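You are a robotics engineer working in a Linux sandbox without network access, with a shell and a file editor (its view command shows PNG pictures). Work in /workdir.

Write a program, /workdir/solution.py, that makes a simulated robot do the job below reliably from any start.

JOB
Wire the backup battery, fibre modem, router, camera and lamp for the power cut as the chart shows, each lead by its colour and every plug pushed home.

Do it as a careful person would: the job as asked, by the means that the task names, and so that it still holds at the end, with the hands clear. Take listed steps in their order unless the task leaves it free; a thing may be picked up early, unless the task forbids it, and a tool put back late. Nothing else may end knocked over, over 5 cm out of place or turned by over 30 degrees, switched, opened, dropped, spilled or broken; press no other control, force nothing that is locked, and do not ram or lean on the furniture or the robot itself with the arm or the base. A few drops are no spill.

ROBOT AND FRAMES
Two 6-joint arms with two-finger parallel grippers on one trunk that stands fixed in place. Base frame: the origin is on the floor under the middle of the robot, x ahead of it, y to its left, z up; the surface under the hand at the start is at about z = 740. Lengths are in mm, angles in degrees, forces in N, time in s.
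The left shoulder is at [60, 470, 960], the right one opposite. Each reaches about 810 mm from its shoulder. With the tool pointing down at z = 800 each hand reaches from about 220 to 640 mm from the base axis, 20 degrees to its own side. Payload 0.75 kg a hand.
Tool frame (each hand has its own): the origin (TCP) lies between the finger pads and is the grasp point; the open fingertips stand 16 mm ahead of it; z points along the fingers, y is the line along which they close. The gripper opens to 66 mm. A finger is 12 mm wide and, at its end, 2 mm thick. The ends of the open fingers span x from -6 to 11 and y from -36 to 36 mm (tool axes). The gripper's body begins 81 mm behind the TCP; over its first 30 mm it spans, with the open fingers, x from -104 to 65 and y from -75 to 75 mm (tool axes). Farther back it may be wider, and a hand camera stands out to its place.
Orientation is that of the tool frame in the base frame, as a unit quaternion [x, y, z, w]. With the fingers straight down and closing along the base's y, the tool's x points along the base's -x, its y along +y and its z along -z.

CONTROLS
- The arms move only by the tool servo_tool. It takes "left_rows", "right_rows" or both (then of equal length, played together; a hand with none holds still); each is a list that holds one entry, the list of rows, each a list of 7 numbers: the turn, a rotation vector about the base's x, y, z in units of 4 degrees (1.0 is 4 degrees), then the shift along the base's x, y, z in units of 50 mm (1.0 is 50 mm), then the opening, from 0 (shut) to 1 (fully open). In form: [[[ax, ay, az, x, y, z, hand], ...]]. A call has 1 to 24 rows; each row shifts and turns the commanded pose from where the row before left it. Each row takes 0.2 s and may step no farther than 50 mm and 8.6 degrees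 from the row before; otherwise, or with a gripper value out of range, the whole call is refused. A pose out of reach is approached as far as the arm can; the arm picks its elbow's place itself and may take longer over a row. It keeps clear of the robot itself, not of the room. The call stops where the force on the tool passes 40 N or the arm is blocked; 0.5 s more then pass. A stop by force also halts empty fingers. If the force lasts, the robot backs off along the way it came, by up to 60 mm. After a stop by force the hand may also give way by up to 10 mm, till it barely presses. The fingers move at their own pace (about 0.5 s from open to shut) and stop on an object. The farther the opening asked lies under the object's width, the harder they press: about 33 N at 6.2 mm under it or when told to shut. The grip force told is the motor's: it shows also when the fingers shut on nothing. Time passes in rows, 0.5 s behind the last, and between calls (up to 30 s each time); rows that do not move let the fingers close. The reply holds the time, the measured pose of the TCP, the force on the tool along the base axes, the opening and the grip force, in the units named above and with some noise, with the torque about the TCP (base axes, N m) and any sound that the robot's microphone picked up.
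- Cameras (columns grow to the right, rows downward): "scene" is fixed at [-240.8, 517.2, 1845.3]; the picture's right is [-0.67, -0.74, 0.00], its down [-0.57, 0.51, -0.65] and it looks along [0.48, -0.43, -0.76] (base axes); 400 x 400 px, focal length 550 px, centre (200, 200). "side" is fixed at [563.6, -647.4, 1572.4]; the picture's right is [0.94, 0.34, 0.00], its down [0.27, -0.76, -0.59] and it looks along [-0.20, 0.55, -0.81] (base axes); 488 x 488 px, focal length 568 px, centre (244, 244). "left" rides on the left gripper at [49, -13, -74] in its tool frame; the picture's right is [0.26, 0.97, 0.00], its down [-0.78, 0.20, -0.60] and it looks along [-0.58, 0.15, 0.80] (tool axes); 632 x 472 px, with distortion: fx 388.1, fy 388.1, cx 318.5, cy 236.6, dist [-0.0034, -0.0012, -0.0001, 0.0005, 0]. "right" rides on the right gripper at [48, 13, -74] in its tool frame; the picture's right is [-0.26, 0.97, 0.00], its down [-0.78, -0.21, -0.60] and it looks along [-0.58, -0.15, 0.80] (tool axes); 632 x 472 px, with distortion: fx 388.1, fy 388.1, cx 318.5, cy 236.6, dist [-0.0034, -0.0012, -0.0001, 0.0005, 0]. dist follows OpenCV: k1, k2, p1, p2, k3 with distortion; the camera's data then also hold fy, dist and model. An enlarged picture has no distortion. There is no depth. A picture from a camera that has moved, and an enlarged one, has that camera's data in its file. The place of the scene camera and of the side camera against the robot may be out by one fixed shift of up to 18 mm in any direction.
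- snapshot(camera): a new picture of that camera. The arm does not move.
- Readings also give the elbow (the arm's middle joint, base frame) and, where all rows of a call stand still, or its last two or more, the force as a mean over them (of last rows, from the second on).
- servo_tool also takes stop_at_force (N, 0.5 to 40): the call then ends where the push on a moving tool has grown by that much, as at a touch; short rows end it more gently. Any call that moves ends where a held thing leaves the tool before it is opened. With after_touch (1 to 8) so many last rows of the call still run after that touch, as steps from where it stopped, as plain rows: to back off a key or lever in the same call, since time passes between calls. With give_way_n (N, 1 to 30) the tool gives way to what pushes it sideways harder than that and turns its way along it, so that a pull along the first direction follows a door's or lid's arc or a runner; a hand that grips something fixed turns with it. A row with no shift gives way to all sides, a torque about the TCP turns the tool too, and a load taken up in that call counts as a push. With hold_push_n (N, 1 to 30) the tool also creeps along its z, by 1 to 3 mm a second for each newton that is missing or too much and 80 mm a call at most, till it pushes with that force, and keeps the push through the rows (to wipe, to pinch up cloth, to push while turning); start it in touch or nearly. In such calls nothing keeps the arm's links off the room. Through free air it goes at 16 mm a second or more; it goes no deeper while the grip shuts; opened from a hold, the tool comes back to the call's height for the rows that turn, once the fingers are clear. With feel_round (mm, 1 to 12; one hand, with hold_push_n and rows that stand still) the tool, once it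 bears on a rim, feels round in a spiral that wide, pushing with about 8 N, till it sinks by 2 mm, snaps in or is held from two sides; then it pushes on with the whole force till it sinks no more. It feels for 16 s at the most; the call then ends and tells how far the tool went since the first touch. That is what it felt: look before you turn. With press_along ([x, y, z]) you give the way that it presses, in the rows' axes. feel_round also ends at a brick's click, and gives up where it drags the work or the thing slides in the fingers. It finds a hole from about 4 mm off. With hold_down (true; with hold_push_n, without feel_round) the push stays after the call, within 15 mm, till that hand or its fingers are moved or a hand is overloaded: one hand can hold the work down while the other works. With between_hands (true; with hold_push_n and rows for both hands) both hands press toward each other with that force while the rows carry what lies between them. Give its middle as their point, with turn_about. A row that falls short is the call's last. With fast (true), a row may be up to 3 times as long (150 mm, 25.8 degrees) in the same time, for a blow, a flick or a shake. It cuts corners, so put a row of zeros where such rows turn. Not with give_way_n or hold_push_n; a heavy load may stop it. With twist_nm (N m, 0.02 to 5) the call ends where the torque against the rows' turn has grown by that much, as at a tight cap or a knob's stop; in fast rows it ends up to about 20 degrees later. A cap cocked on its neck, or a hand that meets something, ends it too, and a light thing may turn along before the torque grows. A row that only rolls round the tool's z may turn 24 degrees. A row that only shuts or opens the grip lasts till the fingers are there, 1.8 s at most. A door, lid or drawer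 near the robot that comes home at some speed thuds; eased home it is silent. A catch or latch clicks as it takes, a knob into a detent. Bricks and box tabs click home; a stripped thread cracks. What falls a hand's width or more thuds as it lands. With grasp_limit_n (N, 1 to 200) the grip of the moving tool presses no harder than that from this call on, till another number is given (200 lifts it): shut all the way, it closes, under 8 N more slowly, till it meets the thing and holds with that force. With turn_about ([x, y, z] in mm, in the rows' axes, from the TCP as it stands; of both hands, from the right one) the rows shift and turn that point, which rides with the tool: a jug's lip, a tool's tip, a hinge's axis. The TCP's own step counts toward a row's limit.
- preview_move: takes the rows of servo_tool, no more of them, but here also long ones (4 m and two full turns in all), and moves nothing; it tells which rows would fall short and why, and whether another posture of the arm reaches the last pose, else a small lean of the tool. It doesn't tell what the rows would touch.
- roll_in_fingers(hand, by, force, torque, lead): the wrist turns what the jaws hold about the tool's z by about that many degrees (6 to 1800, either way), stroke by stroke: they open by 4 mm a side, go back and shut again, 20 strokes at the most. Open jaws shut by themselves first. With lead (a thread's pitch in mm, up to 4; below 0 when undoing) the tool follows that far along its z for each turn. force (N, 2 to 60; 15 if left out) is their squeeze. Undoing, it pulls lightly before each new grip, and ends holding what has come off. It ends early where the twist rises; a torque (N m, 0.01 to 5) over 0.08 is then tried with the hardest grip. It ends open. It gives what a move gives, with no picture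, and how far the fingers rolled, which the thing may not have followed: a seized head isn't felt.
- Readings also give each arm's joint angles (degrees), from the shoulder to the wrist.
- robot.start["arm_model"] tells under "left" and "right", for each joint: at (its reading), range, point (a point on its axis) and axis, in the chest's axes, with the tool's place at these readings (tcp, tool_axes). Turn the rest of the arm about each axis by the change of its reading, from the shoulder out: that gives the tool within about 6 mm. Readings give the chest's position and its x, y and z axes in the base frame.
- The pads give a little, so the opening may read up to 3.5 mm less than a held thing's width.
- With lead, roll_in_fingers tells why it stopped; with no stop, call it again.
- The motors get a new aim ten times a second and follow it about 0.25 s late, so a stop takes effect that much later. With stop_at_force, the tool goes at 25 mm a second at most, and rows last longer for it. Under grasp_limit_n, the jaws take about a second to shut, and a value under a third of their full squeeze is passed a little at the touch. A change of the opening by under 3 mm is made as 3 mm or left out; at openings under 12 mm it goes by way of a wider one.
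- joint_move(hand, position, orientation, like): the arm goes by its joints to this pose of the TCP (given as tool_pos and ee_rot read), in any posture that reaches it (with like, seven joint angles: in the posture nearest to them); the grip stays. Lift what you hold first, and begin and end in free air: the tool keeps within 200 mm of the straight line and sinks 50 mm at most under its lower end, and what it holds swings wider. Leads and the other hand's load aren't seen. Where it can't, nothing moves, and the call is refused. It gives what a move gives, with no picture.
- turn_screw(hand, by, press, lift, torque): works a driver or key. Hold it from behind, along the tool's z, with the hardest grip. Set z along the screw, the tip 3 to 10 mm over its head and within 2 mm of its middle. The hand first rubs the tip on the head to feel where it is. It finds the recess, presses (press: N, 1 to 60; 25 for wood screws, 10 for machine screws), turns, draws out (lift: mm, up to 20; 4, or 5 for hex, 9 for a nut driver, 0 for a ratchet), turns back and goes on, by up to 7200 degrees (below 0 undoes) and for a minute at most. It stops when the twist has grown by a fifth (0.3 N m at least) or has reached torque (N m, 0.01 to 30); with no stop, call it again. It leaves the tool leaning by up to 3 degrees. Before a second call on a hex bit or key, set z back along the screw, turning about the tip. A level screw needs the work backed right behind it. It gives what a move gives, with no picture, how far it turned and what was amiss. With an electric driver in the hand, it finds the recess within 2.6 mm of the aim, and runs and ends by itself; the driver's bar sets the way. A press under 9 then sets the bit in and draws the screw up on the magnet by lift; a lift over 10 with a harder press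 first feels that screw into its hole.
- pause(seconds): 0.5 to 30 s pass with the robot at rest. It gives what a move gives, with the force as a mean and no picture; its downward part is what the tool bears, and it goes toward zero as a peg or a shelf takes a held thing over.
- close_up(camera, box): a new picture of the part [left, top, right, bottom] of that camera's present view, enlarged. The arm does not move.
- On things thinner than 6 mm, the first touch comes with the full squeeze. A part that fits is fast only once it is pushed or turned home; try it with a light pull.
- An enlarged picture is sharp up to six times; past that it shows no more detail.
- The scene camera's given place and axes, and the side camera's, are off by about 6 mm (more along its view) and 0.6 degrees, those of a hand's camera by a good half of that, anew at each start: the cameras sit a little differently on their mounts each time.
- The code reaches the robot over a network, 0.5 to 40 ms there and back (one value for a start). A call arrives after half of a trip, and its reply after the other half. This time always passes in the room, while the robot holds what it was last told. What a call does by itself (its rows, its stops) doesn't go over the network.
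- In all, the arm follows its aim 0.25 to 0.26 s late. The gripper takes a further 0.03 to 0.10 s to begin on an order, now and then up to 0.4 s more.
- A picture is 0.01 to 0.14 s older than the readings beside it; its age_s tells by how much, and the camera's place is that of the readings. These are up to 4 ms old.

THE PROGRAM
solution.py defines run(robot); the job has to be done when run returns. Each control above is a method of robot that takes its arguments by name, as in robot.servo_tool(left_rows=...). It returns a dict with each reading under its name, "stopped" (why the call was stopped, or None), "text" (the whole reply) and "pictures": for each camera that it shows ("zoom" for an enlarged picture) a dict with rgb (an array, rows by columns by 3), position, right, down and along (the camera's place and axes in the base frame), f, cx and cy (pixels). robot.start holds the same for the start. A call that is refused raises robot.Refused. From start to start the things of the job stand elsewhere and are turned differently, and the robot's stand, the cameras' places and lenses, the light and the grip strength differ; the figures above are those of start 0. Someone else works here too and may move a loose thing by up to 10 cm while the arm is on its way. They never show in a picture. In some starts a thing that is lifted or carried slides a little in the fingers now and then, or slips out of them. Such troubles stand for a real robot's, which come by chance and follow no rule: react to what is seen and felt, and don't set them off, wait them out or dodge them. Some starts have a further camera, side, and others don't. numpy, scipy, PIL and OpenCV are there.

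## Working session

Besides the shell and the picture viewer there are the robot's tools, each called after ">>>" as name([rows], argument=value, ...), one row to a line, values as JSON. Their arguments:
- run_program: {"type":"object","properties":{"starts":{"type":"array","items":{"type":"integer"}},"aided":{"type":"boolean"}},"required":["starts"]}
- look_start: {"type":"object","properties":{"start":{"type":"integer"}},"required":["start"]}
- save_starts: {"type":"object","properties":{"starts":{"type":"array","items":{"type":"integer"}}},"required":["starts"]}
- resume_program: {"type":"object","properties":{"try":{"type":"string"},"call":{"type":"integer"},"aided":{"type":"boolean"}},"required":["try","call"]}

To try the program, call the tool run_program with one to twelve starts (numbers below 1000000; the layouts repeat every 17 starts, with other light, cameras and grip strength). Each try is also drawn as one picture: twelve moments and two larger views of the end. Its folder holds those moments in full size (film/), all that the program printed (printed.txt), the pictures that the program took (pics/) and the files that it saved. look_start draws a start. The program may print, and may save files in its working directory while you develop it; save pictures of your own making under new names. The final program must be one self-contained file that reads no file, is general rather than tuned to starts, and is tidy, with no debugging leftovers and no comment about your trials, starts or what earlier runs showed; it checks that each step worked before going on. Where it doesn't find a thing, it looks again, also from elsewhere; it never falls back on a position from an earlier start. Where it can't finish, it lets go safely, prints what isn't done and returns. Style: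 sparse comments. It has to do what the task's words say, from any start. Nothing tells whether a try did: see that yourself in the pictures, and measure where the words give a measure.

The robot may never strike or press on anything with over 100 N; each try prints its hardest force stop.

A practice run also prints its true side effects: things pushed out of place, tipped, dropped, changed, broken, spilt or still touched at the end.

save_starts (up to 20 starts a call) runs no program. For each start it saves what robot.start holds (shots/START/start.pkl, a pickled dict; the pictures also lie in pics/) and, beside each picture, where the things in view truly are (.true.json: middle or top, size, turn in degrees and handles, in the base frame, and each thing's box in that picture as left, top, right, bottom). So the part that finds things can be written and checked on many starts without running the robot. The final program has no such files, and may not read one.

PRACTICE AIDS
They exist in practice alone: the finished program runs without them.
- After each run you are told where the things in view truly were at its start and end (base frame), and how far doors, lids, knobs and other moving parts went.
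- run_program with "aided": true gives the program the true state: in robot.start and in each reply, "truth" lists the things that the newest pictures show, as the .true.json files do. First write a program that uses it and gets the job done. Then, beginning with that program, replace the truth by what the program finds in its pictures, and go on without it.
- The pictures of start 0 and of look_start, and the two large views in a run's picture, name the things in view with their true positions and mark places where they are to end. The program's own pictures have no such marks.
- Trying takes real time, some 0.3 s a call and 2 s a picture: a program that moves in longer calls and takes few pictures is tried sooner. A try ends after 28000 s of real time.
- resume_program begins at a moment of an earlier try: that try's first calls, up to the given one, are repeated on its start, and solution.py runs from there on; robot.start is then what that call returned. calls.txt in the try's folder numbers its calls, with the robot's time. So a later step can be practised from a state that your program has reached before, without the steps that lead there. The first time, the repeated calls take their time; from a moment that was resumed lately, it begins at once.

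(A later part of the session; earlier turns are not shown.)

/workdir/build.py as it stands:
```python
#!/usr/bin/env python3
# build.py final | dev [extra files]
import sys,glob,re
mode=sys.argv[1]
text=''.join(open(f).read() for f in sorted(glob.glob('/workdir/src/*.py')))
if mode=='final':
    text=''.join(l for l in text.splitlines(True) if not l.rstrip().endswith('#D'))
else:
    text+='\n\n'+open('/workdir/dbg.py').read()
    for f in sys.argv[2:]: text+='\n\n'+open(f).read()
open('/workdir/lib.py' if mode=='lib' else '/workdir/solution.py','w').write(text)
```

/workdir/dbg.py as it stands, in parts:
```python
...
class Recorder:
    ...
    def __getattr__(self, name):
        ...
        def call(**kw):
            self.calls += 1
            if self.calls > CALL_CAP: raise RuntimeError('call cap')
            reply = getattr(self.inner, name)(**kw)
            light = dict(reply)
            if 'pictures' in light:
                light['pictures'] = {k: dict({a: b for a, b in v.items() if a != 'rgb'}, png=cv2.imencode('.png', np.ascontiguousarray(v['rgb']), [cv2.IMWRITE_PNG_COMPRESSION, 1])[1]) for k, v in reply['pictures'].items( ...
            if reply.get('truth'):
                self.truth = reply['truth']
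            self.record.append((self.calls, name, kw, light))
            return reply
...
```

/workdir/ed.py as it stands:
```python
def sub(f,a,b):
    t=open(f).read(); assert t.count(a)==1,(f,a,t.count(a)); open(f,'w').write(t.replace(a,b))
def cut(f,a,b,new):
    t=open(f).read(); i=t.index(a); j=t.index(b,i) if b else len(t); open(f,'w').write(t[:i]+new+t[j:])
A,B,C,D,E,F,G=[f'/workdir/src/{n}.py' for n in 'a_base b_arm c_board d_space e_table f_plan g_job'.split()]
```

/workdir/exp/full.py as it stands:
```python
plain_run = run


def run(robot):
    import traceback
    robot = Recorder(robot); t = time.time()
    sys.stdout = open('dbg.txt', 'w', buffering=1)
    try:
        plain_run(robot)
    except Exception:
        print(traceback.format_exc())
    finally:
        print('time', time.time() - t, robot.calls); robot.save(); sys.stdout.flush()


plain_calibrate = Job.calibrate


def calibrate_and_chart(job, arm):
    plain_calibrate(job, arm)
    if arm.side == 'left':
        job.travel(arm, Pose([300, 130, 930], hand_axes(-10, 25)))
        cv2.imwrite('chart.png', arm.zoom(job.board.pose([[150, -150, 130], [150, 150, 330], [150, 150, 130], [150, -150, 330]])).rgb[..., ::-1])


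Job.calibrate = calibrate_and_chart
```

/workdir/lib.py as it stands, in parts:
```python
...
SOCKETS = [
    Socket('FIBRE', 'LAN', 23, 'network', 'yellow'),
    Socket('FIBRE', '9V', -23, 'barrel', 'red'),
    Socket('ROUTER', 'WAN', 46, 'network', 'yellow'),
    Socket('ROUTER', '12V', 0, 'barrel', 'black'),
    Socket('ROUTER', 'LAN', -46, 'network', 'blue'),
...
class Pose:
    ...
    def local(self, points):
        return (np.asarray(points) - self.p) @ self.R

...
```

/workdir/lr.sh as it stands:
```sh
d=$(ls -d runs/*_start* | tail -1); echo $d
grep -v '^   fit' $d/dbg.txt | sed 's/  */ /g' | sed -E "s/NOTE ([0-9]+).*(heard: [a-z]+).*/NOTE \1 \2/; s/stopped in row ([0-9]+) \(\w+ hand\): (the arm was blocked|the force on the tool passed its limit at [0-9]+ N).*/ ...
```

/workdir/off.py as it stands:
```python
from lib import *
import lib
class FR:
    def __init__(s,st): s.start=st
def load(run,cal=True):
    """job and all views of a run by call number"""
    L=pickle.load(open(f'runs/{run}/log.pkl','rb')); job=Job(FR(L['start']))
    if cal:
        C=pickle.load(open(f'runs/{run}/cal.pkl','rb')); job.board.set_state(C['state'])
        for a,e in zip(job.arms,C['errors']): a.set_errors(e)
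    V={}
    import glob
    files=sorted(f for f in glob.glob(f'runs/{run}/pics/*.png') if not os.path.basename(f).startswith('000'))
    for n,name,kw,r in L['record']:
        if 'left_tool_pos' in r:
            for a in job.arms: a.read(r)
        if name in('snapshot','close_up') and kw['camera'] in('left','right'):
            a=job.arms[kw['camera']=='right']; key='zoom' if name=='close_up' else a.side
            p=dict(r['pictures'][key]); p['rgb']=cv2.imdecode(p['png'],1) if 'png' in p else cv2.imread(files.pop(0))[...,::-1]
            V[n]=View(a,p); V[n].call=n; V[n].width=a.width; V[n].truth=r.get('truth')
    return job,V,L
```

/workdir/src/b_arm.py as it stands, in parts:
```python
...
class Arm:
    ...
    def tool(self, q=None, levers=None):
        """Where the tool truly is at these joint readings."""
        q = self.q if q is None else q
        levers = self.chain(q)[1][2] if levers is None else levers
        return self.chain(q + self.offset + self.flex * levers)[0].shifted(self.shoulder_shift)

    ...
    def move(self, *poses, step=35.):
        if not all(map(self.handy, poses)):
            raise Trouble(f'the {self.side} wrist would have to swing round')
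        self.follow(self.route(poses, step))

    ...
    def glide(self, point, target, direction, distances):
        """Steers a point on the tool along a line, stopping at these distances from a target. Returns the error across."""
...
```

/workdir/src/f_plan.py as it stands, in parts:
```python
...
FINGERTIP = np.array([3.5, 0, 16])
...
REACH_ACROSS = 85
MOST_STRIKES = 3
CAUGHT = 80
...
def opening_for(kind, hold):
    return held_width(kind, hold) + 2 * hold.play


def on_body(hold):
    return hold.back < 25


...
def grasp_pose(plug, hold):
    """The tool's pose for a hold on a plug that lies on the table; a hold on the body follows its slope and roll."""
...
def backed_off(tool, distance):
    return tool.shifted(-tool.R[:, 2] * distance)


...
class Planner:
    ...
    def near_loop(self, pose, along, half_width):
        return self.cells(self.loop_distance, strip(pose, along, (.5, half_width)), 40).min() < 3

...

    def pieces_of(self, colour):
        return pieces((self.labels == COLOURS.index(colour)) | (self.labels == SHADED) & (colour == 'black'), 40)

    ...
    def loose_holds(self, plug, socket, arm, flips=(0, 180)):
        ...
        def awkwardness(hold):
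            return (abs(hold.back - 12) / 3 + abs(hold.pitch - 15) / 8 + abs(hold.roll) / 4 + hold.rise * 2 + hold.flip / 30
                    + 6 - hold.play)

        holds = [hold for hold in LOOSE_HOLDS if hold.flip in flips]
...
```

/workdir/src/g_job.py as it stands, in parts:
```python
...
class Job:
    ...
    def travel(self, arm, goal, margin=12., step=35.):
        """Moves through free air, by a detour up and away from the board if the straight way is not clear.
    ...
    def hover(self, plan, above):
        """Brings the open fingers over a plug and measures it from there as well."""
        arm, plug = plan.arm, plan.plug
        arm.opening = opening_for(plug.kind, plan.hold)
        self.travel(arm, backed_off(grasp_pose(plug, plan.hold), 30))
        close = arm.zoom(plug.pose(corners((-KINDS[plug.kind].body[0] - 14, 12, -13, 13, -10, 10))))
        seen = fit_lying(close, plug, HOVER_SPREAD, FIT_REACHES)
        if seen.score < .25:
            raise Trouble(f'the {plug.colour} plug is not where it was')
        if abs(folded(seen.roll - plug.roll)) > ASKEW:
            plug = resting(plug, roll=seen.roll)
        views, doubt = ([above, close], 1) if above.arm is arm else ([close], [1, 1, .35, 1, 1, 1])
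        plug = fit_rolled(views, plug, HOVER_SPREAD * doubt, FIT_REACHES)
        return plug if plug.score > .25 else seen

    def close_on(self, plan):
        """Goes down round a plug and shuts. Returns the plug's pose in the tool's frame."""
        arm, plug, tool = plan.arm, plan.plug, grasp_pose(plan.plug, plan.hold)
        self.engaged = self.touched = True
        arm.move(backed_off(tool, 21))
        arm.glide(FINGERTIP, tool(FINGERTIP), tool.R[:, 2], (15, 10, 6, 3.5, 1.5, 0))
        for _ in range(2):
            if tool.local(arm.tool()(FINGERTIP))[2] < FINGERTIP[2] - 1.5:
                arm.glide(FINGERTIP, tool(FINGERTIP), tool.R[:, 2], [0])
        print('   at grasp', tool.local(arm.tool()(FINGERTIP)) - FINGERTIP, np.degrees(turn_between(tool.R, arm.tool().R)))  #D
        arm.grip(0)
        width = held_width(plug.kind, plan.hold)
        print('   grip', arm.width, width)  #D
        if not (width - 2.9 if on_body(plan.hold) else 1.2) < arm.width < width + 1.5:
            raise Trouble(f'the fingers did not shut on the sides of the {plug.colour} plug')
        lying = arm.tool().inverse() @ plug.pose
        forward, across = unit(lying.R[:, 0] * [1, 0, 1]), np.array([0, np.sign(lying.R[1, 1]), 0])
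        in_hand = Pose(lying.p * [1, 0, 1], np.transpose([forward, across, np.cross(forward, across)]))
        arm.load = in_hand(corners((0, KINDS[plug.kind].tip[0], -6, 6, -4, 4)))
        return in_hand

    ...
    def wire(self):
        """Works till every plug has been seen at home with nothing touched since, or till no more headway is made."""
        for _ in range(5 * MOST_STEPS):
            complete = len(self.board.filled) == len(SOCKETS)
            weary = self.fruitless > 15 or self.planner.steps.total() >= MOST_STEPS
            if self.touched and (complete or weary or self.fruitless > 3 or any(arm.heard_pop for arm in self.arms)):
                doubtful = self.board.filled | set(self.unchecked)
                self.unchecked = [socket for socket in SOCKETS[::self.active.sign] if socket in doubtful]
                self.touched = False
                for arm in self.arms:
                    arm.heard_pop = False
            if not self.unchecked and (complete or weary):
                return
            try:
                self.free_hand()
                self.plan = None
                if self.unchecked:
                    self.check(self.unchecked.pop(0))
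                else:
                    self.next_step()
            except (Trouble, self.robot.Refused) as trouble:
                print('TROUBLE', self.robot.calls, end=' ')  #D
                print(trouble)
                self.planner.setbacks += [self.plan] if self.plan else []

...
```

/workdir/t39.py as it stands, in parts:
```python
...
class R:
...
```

```bash
cd /workdir && sh lr.sh
```

```text
runs/063_start69
Socket(device='BACKUP', label='9V', y=69, kind='barrel', colour='red') right (12, 25, 0, 0.7, 0, 6)
 held 1.0 [-0.28 0.08 0.23] [0.01 0.04 0.13]
 socket [ 0. 0.16 -0.08] 10.5
 settled 0.5567331740932571 [-1.58 0.4 0.39] [-0.14 0.25 0.34]
 push 12 [4.8 1.14 0.52] [ 0.08 -0.14 0.3 ] [-20. -10.3 -0.6] 10.5
 push 20 [6.49 1.31 0.43] [-0.06 -0.2 0.63] [-22.3 -4.6 6.1] 10.5
 push 24 [6.9 1.09 0.51] [-0.17 -0.2 0.58] [-21.9 -11.2 0.2] 10.5
 push 27 [9.26 0.94 0.43] [-0.03 -0.45 0.51] [-14.5 0.8 -0.6] 10.5
 NOTE 350 heard: snap
 push 30 [11.04 0.84 0.28] [-0.35 -0.57 1.25] [-1.8 -4. 1.5] 10.5
 push 0 [10.89 0.61 0.33] [-0.33 -0.23 0.62] [ -7. -10. -1.] 10.5
 resync [ 0.04 0.76 -2.29 -0.23 1.15 0.35] [-0. -0.27 -0.87 -0.13 0.3 -0.05] [ 0. 0.87 -0.03 0.13 -0.3 0.05]
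 gap -0.2486474453218835 BACKUP 9V 1
time 47.11267709732056 356
```

>>> resume_program(try="046_start77", call=340)

```text
start 77: the program ran to its end; ended at 628 s after 39 calls; force stops 0; side effects: none; picture: runs/064_start77/film.png
truly, at the start (base frame, mm): yellow lead middle [480.0, 76.0, 744.0]; yellow plug middle [443.0, 257.0, 746.0], turned 8.0 degrees; yellow plug middle [518.0, -105.0, 746.0], turned -169.0 degrees; white lead middle [424.0, -137.0, 743.0]; white plug middle [422.0, 65.0, 745.0], turned 0.0 degrees; white plug middle [424.0, -336.0, 744.0], turned -180.0 degrees; black lead middle [490.0, 30.0, 743.0]; black plug middle [503.0, 231.0, 746.0], turned 1.0 degrees; black plug middle [468.0, -171.0, 746.0], turned -175.0 degrees; green lead middle [357.0, -31.0, 743.0]; green plug middle [357.0, 195.0, 745.0], turned -2.0 degrees; green plug middle [364.0, -255.0, 744.0], turned -179.0 degrees; red lead middle [356.0, 118.0, 743.0]; red plug middle [299.0, 359.0, 746.0], turned 11.0 degrees; red plug middle [406.0, -125.0, 746.0], turned -174.0 degrees; blue lead middle [309.0, -120.0, 743.0]
truly, at the end (base frame, mm): yellow lead middle [436.0, 275.0, 761.0]; yellow plug middle [529.0, 348.0, 780.0], turned -91.0 degrees; yellow plug middle [528.0, 211.0, 780.0], turned -90.0 degrees; white lead middle [424.0, -137.0, 743.0]; white plug middle [422.0, 65.0, 745.0], turned -1.0 degrees; white plug middle [424.0, -337.0, 744.0], turned -180.0 degrees; black lead middle [428.0, 73.0, 763.0]; black plug middle [528.0, -12.0, 780.0], turned -90.0 degrees; black plug middle [527.0, 165.0, 781.0], turned -88.0 degrees; green lead middle [357.0, -31.0, 743.0]; green plug middle [357.0, 195.0, 745.0], turned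 -4.0 degrees; green plug middle [364.0, -255.0, 744.0], turned -179.0 degrees; red lead middle [356.0, 118.0, 743.0]; red plug middle [299.0, 359.0, 746.0], turned 11.0 degrees; red plug middle [406.0, -125.0, 746.0], turned -174.0 degrees; blue lead middle [306.0, -119.0, 743.0]
```

```bash
cd /workdir && sh lr.sh
```

```text
runs/064_start77
Socket(device='ROUTER', label='12V', y=0, kind='barrel', colour='black') left (12, 25, 0, 0.7, 0, 3)
 held 1.0 [ 0. -0.03 -0. ] [-0.07 0.12 -0.02]
 socket [ 0. -0.09 -0.02] 10.5
 settled 1.3422877479211828 [-1.42 -0.19 -1.33] [-0.09 0.59 -0.22]
 settled 0.13695240018105265 [-2.71 -0.07 0.12] [-0.07 -0.27 -0.05]
 push 12 [ 5.68 -0.29 0.38] [-0.08 -0.02 -0.77] [-16.6 2.6 1.1] 10.5
 push 20 [ 7.34 -0.25 0.38] [-0.05 0.19 -0.78] [-25.9 1.3 6. ] 10.5
 push 24 [ 7.45 -0.26 0.38] [ 0.04 0.15 -0.65] [-15.7 1.2 -0.3] 10.5
 push 27 [ 7.98 -0.32 0.15] [ 0.09 0.09 -0.79] [-18.1 2.7 1.9] 10.5
 push 30 [ 8.36 -0.3 0.15] [ 0.08 0.06 -0.76] [-15. -0.1 2.1] 10.5
 NOTE 374 heard: snap
 push 33 [11.51 -0.32 -0.01] [ 0.03 -0.38 -1. ] [-12.6 -0.6 0.2] 10.5
 push 0 [11.34 -0.21 -0.07] [-0.29 0.07 -0.62] [-3.7 2.8 -0.4] 10.5
 gap -0.2786600538764347 ROUTER 12V -1
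time 62.16661524772644 379
```

>>> resume_program(try="033_start58", call=264)

```text
start 58: the program ran to its end; ended at 484 s after 31 calls; force stops 0; side effects: none; picture: runs/065_start58/film.png
truly, at the start (base frame, mm): yellow lead middle [419.0, 41.0, 743.0]; yellow plug middle [415.0, 225.0, 746.0], turned 1.0 degrees; yellow plug middle [422.0, -144.0, 746.0], turned -179.0 degrees; white lead middle [334.0, -65.0, 745.0]; white plug middle [383.0, 131.0, 745.0], turned -16.0 degrees; white plug middle [285.0, -258.0, 744.0], turned 167.0 degrees; black lead middle [347.0, 25.0, 745.0]; black plug middle [333.0, 227.0, 746.0], turned 4.0 degrees; black plug middle [361.0, -178.0, 746.0], turned -176.0 degrees; green lead middle [335.0, -205.0, 743.0]; green plug middle [312.0, 16.0, 745.0], turned -6.0 degrees; green plug middle [327.0, -423.0, 744.0], turned 165.0 degrees; red lead middle [377.0, -74.0, 743.0]; red plug middle [322.0, 167.0, 746.0], turned 8.0 degrees; red plug middle [427.0, -318.0, 746.0], turned -167.0 degrees; blue lead middle [266.0, -74.0, 743.0]
truly, at the end (base frame, mm): yellow lead middle [385.0, 229.0, 766.0]; yellow plug middle [479.0, 298.0, 780.0], turned -90.0 degrees; yellow plug middle [479.0, 161.0, 780.0], turned -90.0 degrees; white lead middle [331.0, -72.0, 744.0]; white plug middle [381.0, 123.0, 745.0], turned -16.0 degrees; white plug middle [285.0, -267.0, 744.0], turned 169.0 degrees; black lead middle [342.0, 25.0, 744.0]; black plug middle [337.0, 228.0, 746.0], turned 4.0 degrees; black plug middle [362.0, -177.0, 746.0], turned -171.0 degrees; green lead middle [335.0, -205.0, 743.0]; green plug middle [311.0, 17.0, 745.0], turned -3.0 degrees; green plug middle [327.0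, -424.0, 744.0], turned 164.0 degrees; red lead middle [325.0, -32.0, 755.0]; red plug middle [478.0, -16.0, 780.0], turned -90.0 degrees; red plug middle [291.0, 143.0, 746.0], turned -6.0 degrees; blue lead middle [266.0, -74.0, 743.0]
```

```bash
cd /workdir && sh lr.sh
```

```text
runs/065_start58
Socket(device='BACKUP', label='9V', y=69, kind='barrel', colour='red') right (12, 25, -10, 0.7, 0, 6)
 held 0.98 [ 0.16 0.13 -0.05] [-0.02 -0.18 0.44]
 socket [ 0. -0.14 -0.25] 10.5
 settled 0.303932112403965 [-2. 0.28 0.12] [0.09 0.26 0.23]
 push 12 [ 4.82 -0.29 -0.73] [-0.27 -0.16 0.6 ] [-20.3 -8.4 -0.1] 10.8
 push 20 [ 5.99 0.19 -0.52] [-0.27 -0.2 0.61] [-25.3 -5.6 -0.3] 10.8
 push 24 [ 5.98 0.48 -0.52] [-0.43 -0.21 0.91] [-19.6 -4.1 2.9] 10.5
 push 27 [ 6.61 0.69 -0.27] [-0.23 -0.33 0.64] [-15.1 -0.4 2.4] 10.8
 push 30 [7.26 0.89 0.09] [-0.1 -0.45 0.57] [-15.1 0.1 1.3] 10.8
 NOTE 290 heard: snap
 push 33 [11.25 0.27 0.77] [-0.2 -0.68 0.97] [-13.8 -3.3 -4.4] 10.5
 push 0 [10.98 0.58 0.99] [ 0.1 -0.16 0.46] [-5.5 -7.8 -1.3] 10.5
 gap -1.7062145408891503 BACKUP 9V 0
time 57.10733485221863 295
```

>>> resume_program(try="033_start62", call=238)

```text
start 62: the program ran to its end; ended at 452 s after 25 calls; force stops 0; side effects: none; picture: runs/066_start62/film.png
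truly, at the start (base frame, mm): yellow lead middle [390.0, -30.0, 744.0]; yellow plug middle [392.0, 154.0, 746.0], turned -5.0 degrees; yellow plug middle [425.0, -210.0, 747.0], turned -160.0 degrees; white lead middle [403.0, -324.0, 743.0]; white plug middle [407.0, -122.0, 745.0], turned 1.0 degrees; white plug middle [396.0, -523.0, 744.0], turned 179.0 degrees; black lead middle [309.0, -91.0, 746.0]; black plug middle [345.0, 105.0, 746.0], turned -19.0 degrees; black plug middle [329.0, -291.0, 746.0], turned -168.0 degrees; green lead middle [305.0, -269.0, 743.0]; green plug middle [349.0, -47.0, 745.0], turned -14.0 degrees; green plug middle [267.0, -490.0, 744.0], turned 173.0 degrees; red lead middle [306.0, -36.0, 743.0]; red plug middle [261.0, 209.0, 746.0], turned 11.0 degrees; red plug middle [362.0, -278.0, 746.0], turned -169.0 degrees; blue lead middle [293.0, -126.0, 744.0]
truly, at the end (base frame, mm): yellow lead middle [334.0, 134.0, 765.0]; yellow plug middle [429.0, 61.0, 780.0], turned -89.0 degrees; yellow plug middle [429.0, 198.0, 780.0], turned -90.0 degrees; white lead middle [396.0, -298.0, 743.0]; white plug middle [381.0, -97.0, 745.0], turned 7.0 degrees; white plug middle [397.0, -498.0, 744.0], turned 179.0 degrees; black lead middle [307.0, -91.0, 745.0]; black plug middle [331.0, 109.0, 746.0], turned -17.0 degrees; black plug middle [322.0, -293.0, 746.0], turned -170.0 degrees; green lead middle [304.0, -269.0, 743.0]; green plug middle [346.0, -46.0, 745.0], turned -13.0 degrees; green plug middle [267.0, -490.0, 744.0], turned 173.0 degrees; red lead middle [306.0, -36.0, 743.0]; red plug middle [261.0, 209.0, 746.0], turned 10.0 degrees; red plug middle [362.0, -278.0, 746.0], turned -169.0 degrees; blue lead middle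 [294.0, -126.0, 744.0]
```

```bash
cd /workdir && sh lr.sh
```

```text
runs/066_start62
Socket(device='ROUTER', label='WAN', y=46, kind='network', colour='yellow') left (12, 25, 0, 0.7, 0, 6)
 held 0.97 [-0. -0.25 0.01] [ 0.86 -0.11 -0.86]
 socket [ 0. -0.08 -0.02] 12.9
 settled 0.20392396999283327 [-1.65 0.17 -0.12] [ 0.36 -0.04 -0.3 ]
 push 12 [ 9.09 -1.15 -0.12] [ 0.35 -0.42 -0.8 ] [-18.2 4.3 0.3] 12.9
 NOTE 258 heard: snap
 push 0 [12.96 -0.42 0.65] [ 0.07 0.08 -0.37] [-5.2 5.9 0.7] 12.9
 gap 0.36030395197349957 ROUTER WAN 1
time 49.05086660385132 263
```

```bash
cd /workdir && for d in runs/046_start*; do echo $d $(grep -E '^PLAN|^TROUBLE' $d/dbg.txt | sed -E "s/Socket\(device='[A-Z]+', label='[^']*', y=-?[0-9]+, kind='[a-z-]+', colour='([a-z]+)'\)/\1/" | awk '/^PLAN/ && $4>=70 {printf "[%s %s %s] ", $2,$3,$4} /^TROUBLE/ {printf "T%s ", $2}'); done; cat > t70.py <<'E'
import sys,pickle,glob,numpy as np
sys.path.insert(0,'/workdir')
out=[]
for d in sorted(glob.glob('runs/046_start*')):
    L=pickle.load(open(d+'/log.pkl','rb'))
    rec={c:(n,kw) for c,n,kw,_ in L['record']}
    moves=[m for m in L['log'] if m[0]=='move']
    for i,m in enumerate(moves):
        n,kw=rec[m[1]]
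        rows=np.array(list(kw.values())[0][0])
        if len(rows)==3 and np.abs(rows[:,:6]).max()<1e-6 and rows[0,6]==0:
            fz=[moves[j][6][2] for j in range(i-7,i)]
            out.append((max(fz),d[-2:],m[1],np.round(fz),m[7]))
    del L
out.sort(key=lambda o:-o[0])
print(len(out), np.percentile([o[0] for o in out],[5,50,90,97]))
for o in out[:14]: print(o)
E
timeout 500 python3 t70.py
```

```text
runs/046_start66
runs/046_start67 [353 yellow 78]
runs/046_start68
runs/046_start69 [152 yellow 75] T171 T401 T712 T816
runs/046_start70 [574 blue 90]
runs/046_start71 T606 [788 red 152] T800
runs/046_start72 T369
runs/046_start73 T373 T653 [755 green 86] T1019 T1119 T1134
runs/046_start74 T967 [1053 blue 122] [1102 blue 166] T1197 T1214 T1233
runs/046_start75 T158 [753 green 157] T767 T778 T990
runs/046_start76 T276 T1008 T1026 T1142 T1162 T1191 T1224 [1266 blue 70]
runs/046_start77 T500
256 [ 2.775  4.2    9.8   19.235]
(np.float64(34.4), '72', 369, array([ 4.,  3.,  3.,  8., 18., 28., 34.]), 23.8)
(np.float64(24.4), '76', 1281, array([ 4.,  4.,  4.,  5., 11., 18., 24.]), 5.8)
(np.float64(23.2), '72', 834, array([ 4.,  5.,  4.,  3.,  6., 19., 23.]), 11.9)
(np.float64(21.8), '73', 607, array([ 4.,  2.,  3.,  9., 13., 16., 22.]), 10.4)
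(np.float64(21.7), '76', 1324, array([ 5.,  5.,  4.,  4., 10., 16., 22.]), 12.9)
(np.float64(20.5), '73', 470, array([ 3.,  4.,  6.,  9., 15., 18., 20.]), 10.6)
(np.float64(20.4), '70', 149, array([ 3.,  4.,  4.,  6., 12., 16., 20.]), 15.9)
(np.float64(19.3), '74', 97, array([ 4.,  2.,  3.,  7., 11., 15., 19.]), 2.0)
(np.float64(19.2), '70', 475, array([ 3.,  4.,  4.,  6.,  8., 15., 19.]), 15.9)
(np.float64(19.1), '74', 901, array([ 4.,  2.,  4.,  4.,  8., 15., 19.]), 10.8)
(np.float64(18.7), '67', 469, array([ 4.,  4.,  5.,  8., 13., 16., 19.]), 10.8)
(np.float64(18.1), '72', 401, array([ 3.,  4.,  8.,  6.,  9., 10., 18.]), 16.1)
(np.float64(16.8), '71', 545, array([ 3.,  3.,  4.,  4., 10., 14., 17.]), 11.8)
(np.float64(15.6), '73', 523, array([ 4.,  4.,  5., 10., 12., 14., 16.]), 10.4)
```

```bash
cd /workdir && cp -r src src_old9 && cat > e1.py <<'E'
from ed import *
sub(G,"""        arm.move(backed_off(tool, 21))
        arm.glide(FINGERTIP, tool(FINGERTIP), tool.R[:, 2], (15, 10, 6, 3.5, 1.5, 0))
        for _ in range(2):
            if tool.local(arm.tool()(FINGERTIP))[2] < FINGERTIP[2] - 1.5:
                arm.glide(FINGERTIP, tool(FINGERTIP), tool.R[:, 2], [0])
""","""        arm.opening = opening_for(plug.kind, plan.hold)
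        arm.move(backed_off(tool, 21))
        arm.glide(FINGERTIP, tool(FINGERTIP), tool.R[:, 2], (15, 10, 6))
        for distance, enough in ((3.5, 0), (1.5, 0), (0, 0), (0, 1.5), (0, 1.5)):
            if arm.force[2] < 20 and FINGERTIP[2] - tool.local(arm.tool()(FINGERTIP))[2] > enough:
                arm.glide(FINGERTIP, tool(FINGERTIP), tool.R[:, 2], [distance])
""")
sub(G,"""        arm.opening = opening_for(plug.kind, plan.hold)
        self.travel(arm, backed_off(grasp_pose(plug, plan.hold), 30))
""","""        arm.opening = opening_for(plug.kind, plan.hold) + (0 if on_body(plan.hold) else 12)
        self.travel(arm, backed_off(grasp_pose(plug, plan.hold), 30))
""")
sub(F,"MOST_STRIKES = 3","MOST_STRIKES = 4")
sub(F,"""    def pieces_of(self, colour):
""","""    def overhung(self, plug, hold):
        \"\"\"Whether the slanted fingers may come down on a loop where it hangs above the table.\"\"\"
        lean = -hold.pitch if hold.flip else hold.pitch
        behind, ahead = 6 + 25 * np.tan(np.radians([25 + lean, 25 - lean]))
        return self.near_loop(plug.pose, (-hold.back - behind, -hold.back + ahead), opening_for(plug.kind, hold) / 2)

    def pieces_of(self, colour):
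""")
sub(F,"""                    + 6 - hold.play)
""","""                    + 6 - hold.play + 25 * self.overhung(plug, hold))
""")
sub(G,"""            except (Trouble, self.robot.Refused) as trouble:
                print('TROUBLE', self.robot.calls, end=' ')  #D
                print(trouble)
""","""            except Exception as trouble:
                print('TROUBLE', self.robot.calls, end=' ')  #D
                if not isinstance(trouble, Trouble): print('CRASH', __import__('traceback').format_exc())  #D
                print(trouble)
""")
sub(G,"""            except (Trouble, self.robot.Refused) as trouble:
                print(trouble)
        for socket in SOCKETS:
""","""            except Exception as trouble:
                print(trouble)
        for socket in SOCKETS:
""")
sub('/workdir/dbg.py',"raise RuntimeError('call cap')","raise KeyboardInterrupt('call cap')")
sub('/workdir/exp/full.py',"    except Exception:\n","    except (Exception, KeyboardInterrupt):\n")
E
PYTHONPATH=/workdir python3 e1.py && ./build.py lib && cat t39.py && cat src/c_board.py
```

```text
from off import *
import glob,io,contextlib
# t39.py run:call,... plan at checkpoints
class R:
    start=None; calls=0
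for a in sys.argv[1:]:
    run,calls=a.split(':')
    for c in calls.split(','):
        job,_=restore(R(),run,int(c)); pl=job.planner; B=job.board.pose
        half=[c for c in COLOURS if len(pl.plugged(c))==1]; pl.on_top=half[0] if half else pl.on_top
        buf=io.StringIO(); t=time.time()
        with contextlib.redirect_stdout(buf): plan=pl.next_plan()
        s=f'{run[-2:]}:{c} t{time.time()-t:.0f} '
        if plan:
            s+=f'{plan.plug.colour} c{plan.cost:.0f} {plan.arm.side[0]} {plan.socket.device[:3]} '+','.join(map(str,plan.hold))+(' UNPLUG' if plan.socket in job.board.filled else ' COVERED' if pl.covered(plan.plug,plan.hold) else '')
            if plan.spot: s+=f' spot {B.local(plan.spot.p)[:2].round()} {plan.spot.yaw:.0f}'
            if plan.foot: s+=f' foot {B.local(plan.foot.p)[:2].round()}'
        print(s)


LABEL_WIDTHS = {'LAN': 32.5, 'WAN': 37, '9V': 19, '12V': 28.5, '5V': 19, 'USB A': 36.5, 'USB B': 36.5}


def face_grid(face, left, right, top, bottom, scale):
    """Points on an upright plane, as the pixels of a picture seen from the front."""
    y, z = np.meshgrid(np.arange(left, right - 1e-6, -1 / scale), np.arange(top, bottom - 1e-6, -1 / scale))
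    return face(np.stack([0 * y, y, z], -1))


def draw_socket(socket, scale, half_width, top, bottom):
    """What a socket and its label look like from the front."""
    device, kind, fine = DEVICES[socket.device], KINDS[socket.kind], 4
    grid = face_grid(Pose(np.zeros(3), np.eye(3)), half_width + 1, -half_width - 1, top + 1, bottom - 1, scale * fine)
    y, z = grid[..., 1], grid[..., 2]
    width, height = kind.mouth
    edge = np.hypot(y, z) - width / 2 if kind.round else np.maximum(abs(y) - width / 2, abs(z) - height / 2)
    image = np.select([edge < 0, edge < .8], [0, .9], device.shade)
    text = np.zeros((120, 500), np.uint8)
    cv2.putText(text, socket.label, (20, 100), cv2.FONT_HERSHEY_SIMPLEX, 3, 1, 12)
    left, upper, columns, rows = cv2.boundingRect(text)
    column = left + columns * (.5 - y / LABEL_WIDTHS[socket.label])
    row = upper + rows * (.5 - (z - 17.5) / (8.8 if 'USB' in socket.label else 11.5))
    image[cv2.remap(text, column.astype(np.float32), row.astype(np.float32), cv2.INTER_NEAREST) > 0] = device.ink
    border = int(scale * fine)
    return cv2.GaussianBlur(image.astype(np.float32), (0, 0), fine * .4)[border:-border:fine, border:-border:fine]


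def best_match(image, template):
    """The best correlation and its (column, row) to a fraction of a pixel."""
    scores = cv2.matchTemplate(image, template, cv2.TM_CCOEFF_NORMED)
    _, best, _, (column, row) = cv2.minMaxLoc(scores)
    if not (0 < column < scores.shape[1] - 1 and 0 < row < scores.shape[0] - 1):
        return 0., np.zeros(2)
    lines = scores[row, column - 1:column + 2], scores[row - 1:row + 2, column]
    return best, np.array([column, row]) + [(a - c) / (2 * min(a + c - 2 * b, -1e-9)) for a, b, c in lines]


def match_socket(view, socket, face, margin, likeness=.8):
    """Where a socket that is expected at the origin of face appears on that plane, or None."""
    width, height = KINDS[socket.kind].mouth
    blur = [.7 / max(view.scale(face.p, face.R[:, k]), .01) for k in (1, 2)]
    if max(blur) > 1.6:
        return None
    with_label, mouth_alone = (20, 26, -8), (round(width / 2) + 3, round(height / 2) + 3, -round(height / 2) - 3)
    for box, reach, needed in [(with_label, margin, .62)] * (margin > 3) + [(mouth_alone, min(margin, 3), likeness)]:
        half, top, bottom = box
        template = cv2.GaussianBlur(draw_socket(socket, 4, *box), (0, 0), 4 * blur[0], sigmaY=4 * blur[1])
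        image = view.sample(view.grey, face_grid(face, half + reach, -half - reach, top + reach, bottom - reach, 4))
        score, place = best_match(image, template)
        if score < needed:
            return None
        face = face.shifted(face.R @ [0, *(reach - place / 4)])
    return face.p


def search_devices(view):
    """Tries distances and slants for the router's and the battery's faces. Returns score, name and pose."""
    templates = {name: cv2.GaussianBlur(np.hstack([draw_socket(socket, 1, 23, 26, -8)[:, :-1] for socket in SOCKETS
                                                   if socket.device == name]), (0, 0), .8) for name in ('ROUTER', 'BACKUP')}
    best, eye = (0, None, None), view.camera.p
    grain = np.random.default_rng(0).normal(0, 2, (121, 601)).astype(np.float32)
    for distance, yaw, roll in itertools.product(130 * 1.06 ** np.arange(20), (-9, -4.5, 0, 4.5, 9), (-8, -4, 0, 4, 8)):
        face = Pose([eye[0] + distance, eye[1], NOMINAL_TABLE + SOCKET_HEIGHT], heading(yaw, 0, roll))
        image = view.sample(view.grey, face_grid(face, 300, -300, 70, -50, 1)) + grain
        for name, template in templates.items():
            score, (column, row) = best_match(image, template)
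            if score > best[0]:
                best = score, name, Pose(face([0, 300 - column - template.shape[1] / 2, 70 - row - 26]), face.R)
    return best


class Board:
    """The board's pose, found together with the errors of the arms from many sightings of its sockets."""

    def __init__(self, arms):
        self.arms, self.sightings, self.filled = arms, [], set()
        self.pose, self.state = None, np.zeros(5 + len(DEVICES))

    def set_state(self, state):
        """x, y, z, yaw and roll of the board, then each device's shift along it."""
        self.state = state
        self.pose = Pose(state[:3], heading(state[3], 0, state[4]))

    def mouth(self, socket):
        y = place_of(socket) + self.state[5 + list(DEVICES).index(socket.device)]
        return Pose(self.pose([0, y, SOCKET_HEIGHT]), self.pose.R)

    def find(self, view):
        """Searches a picture for the router or the backup battery, with no knowledge of where they are."""
        score, name, face = search_devices(view)
        print('find', view.arm.side, name, score, face and face.p, face and face.yaw)  #D
        if score < .5:
            return False
        places = {socket: match_socket(view, socket, face.shifted(face.R[:, 1] * socket.y), 6, .68)
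                  for socket in SOCKETS if socket.device == name}
        found = [(view, socket, view.pixels(place)) for socket, place in places.items() if place is not None]
        if len(found) < 3:
            return False
        if self.pose is None:
            self.set_state(np.r_[face([0, -DEVICES[name].y, -SOCKET_HEIGHT]), face.yaw, np.zeros(1 + len(DEVICES))])
        self.sightings += found
        self.adjust()
        return True

    def observe(self, view, margin, sockets=SOCKETS):
        """Adds the sockets that a picture shows near where they are expected. Returns their number."""
        known = {socket for seen, socket, _ in self.sightings if seen is view}
        count = len(known)
        for socket in sockets:
            mouth = self.mouth(socket)
            inside = view.sample(np.ones_like(view.grey), mouth.p[None, None])[0, 0] > .9
            place = match_socket(view, socket, mouth, margin) if inside and socket not in known else None
            if place is not None:
                self.sightings.append((view, socket, view.pixels(place)))
                count += 1
        return count

    def adjust(self):
        views = list({id(view): view for view, _, _ in self.sightings}.values())
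        groups = [[(SOCKETS.index(socket), pixel) for seen, socket, pixel in self.sightings if seen is view] for view in views]
        groups = [(np.array([index for index, _ in group]), np.array([pixel for _, pixel in group])) for group in groups]
        count = len(ARM_ERRORS)
        spread = np.r_[ARM_ERRORS, ARM_ERRORS, [1e4, 1e4, 3, 1e4, .15], [1.] * len(DEVICES)]
        usual = np.zeros(len(spread))
        usual[2 * count + 2] = NOMINAL_TABLE

        def apply(x):
            for k, arm in enumerate(self.arms):
                arm.set_errors(x[count * k:count * (k + 1)])
            self.set_state(x[2 * count:])
            for view in views:
                view.update()

        def misses(x):
            apply(x)
            mouths = np.array([self.mouth(socket).p for socket in SOCKETS])
            errors = np.vstack([(view.pixels(mouths[index]) - pixels) * view.arm.lens.focal / view.lens.focal / .5
                                for view, (index, pixels) in zip(views, groups)])
            softened = errors / (1 + (errors ** 2).sum(1, keepdims=True) / 9) ** .25
            return np.r_[softened.ravel(), (x - usual) / spread]

        start = np.concatenate([arm.errors for arm in self.arms] + [self.state])
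        fit = least_squares(misses, start, method='lm', xtol=1e-4, ftol=1e-3)
        apply(fit.x)
        self.fit = fit  #D
```

```bash
cd /workdir && for r in 71 75 74; do grep -E '^CHECKPOINT|^PLAN' runs/046_start$r/dbg.txt | awk '/^CHECK/{c=$2} /^PLAN/{printf "%s>%s ", c,$2}'; echo; done
```

```text
80>82 128>131 184>188 244>246 290>293 351>353 418>420 464>467 530>533 590>594 624>628 673>676 727>730 786>788 824>826 891>893 948>950 1008>1008 1067>1070 1122>1125 1181>1184 1245>1247 
83>85 138>142 181>185 239>241 285>287 342>344 415>419 466>470 522>525 576>581 626>629 688>690 751>753 794>797 1026>1028 1080>1083 1135>1139 1183>1185 1241>1241 1297>1299 1355>1355 1413>1416 1472>1474 1530>1533 1594>1596 
82>85 131>134 209>212 285>288 334>337 390>393 443>445 490>493 545>549 602>604 648>651 714>714 770>773 829>829 886>889 949>956 985>989 1050>1053 1098>1100 1098>1102 1138>1141 1193>1195 1229>1231 1248>1248 1309>1311 1309>1313 1350>1353 
```

```bash
cd /workdir && timeout 500 python3 t39.py 046_start71:590,786 046_start75:751 046_start74:1050,1098 046_start70:571 2>&1 | tail -20; grep -E '^PLAN (594|788)' runs/046_start71/dbg.txt | cut -c1-220;  grep -E '^PLAN (753)' runs/046_start75/dbg.txt | cut -c1-220; grep -E '^PLAN (1053|1100|1102)' runs/046_start74/dbg.txt | cut -c1-220
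```

```text
71:590 t2 white c46 r BAC 12,30,-15,0.7,0,6 spot [-200.    6.] 90 foot [-160. -420.]
71:786 t1 red c84 l FIB 5,30,0,0.7,0,3 spot [-177.    4.] -20 foot [-200.  360.]
75:751 t1 green c57 r LAM 12,10,0,0.7,0,6 spot [-190.   55.] 90 foot [-170. -420.]
74:1050 t0 blue c122 l ROU 12,30,0,0.7,0,6 spot [-107.    7.] -20 foot [-200.  340.]
74:1098 t0 blue c31 r CAM 9,25,0,0.7,0,6
Traceback (most recent call last):
  File "/workdir/t39.py", line 9, in <module>
    job,_=restore(R(),run,int(c)); pl=job.planner; B=job.board.pose
          ~~~~~~~^^^^^^^^^^^^^^^^
  File "/workdir/lib.py", line 1877, in restore
    state = unflatten(pickle.load(open(f'/workdir/runs/{run}/ck{call}.pkl', 'rb')), job)
                                  ~~~~^^^^^^^^^^^^^^^^^^^^^^^^^^^^^^^^^^^^^^^^^^^
FileNotFoundError: [Errno 2] No such file or directory: '/workdir/runs/046_start70/ck571.pkl'
PLAN 594 Socket(device='BACKUP', label='USB A', y=-23, kind='usb-a', colour='white') 19 right (12, 30, -15, 0.7, 0, 6) [-200.    6.    5.] [-160. -420.    5.] LAY
PLAN 788 Socket(device='FIBRE', label='9V', y=-23, kind='barrel', colour='red') 152 left (5, 30, 0, 0.7, 0, 3) [-177.13    3.74    6.  ] [-200.  360.    6.] LAY
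PLAN 753 Socket(device='BACKUP', label='USB B', y=-69, kind='usb-a', colour='green') 157 right (18, 30, 0, 0.7, 0, 6) [-100.  115.    5.] [-160. -360.    5.] LAY
PLAN 1053 Socket(device='ROUTER', label='LAN', y=-46, kind='network', colour='blue') 122 left (12, 30, 0, 0.7, 0, 6) [-107.28    7.43    6.  ] [-200.  340.    6.] LAY
PLAN 1100 Socket(device='CAMERA', label='LAN', y=23, kind='network', colour='blue') 3 right (12, 25, 0, 0.7, 0, 6) None
PLAN 1102 Socket(device='CAMERA', label='LAN', y=23, kind='network', colour='blue') 166 right (31, 30, -20, 0.3, 0, 3) [-85.  40.   6.]
```

```bash
cd /workdir && ./build.py dev exp/full.py
```

```text
(no output)
```

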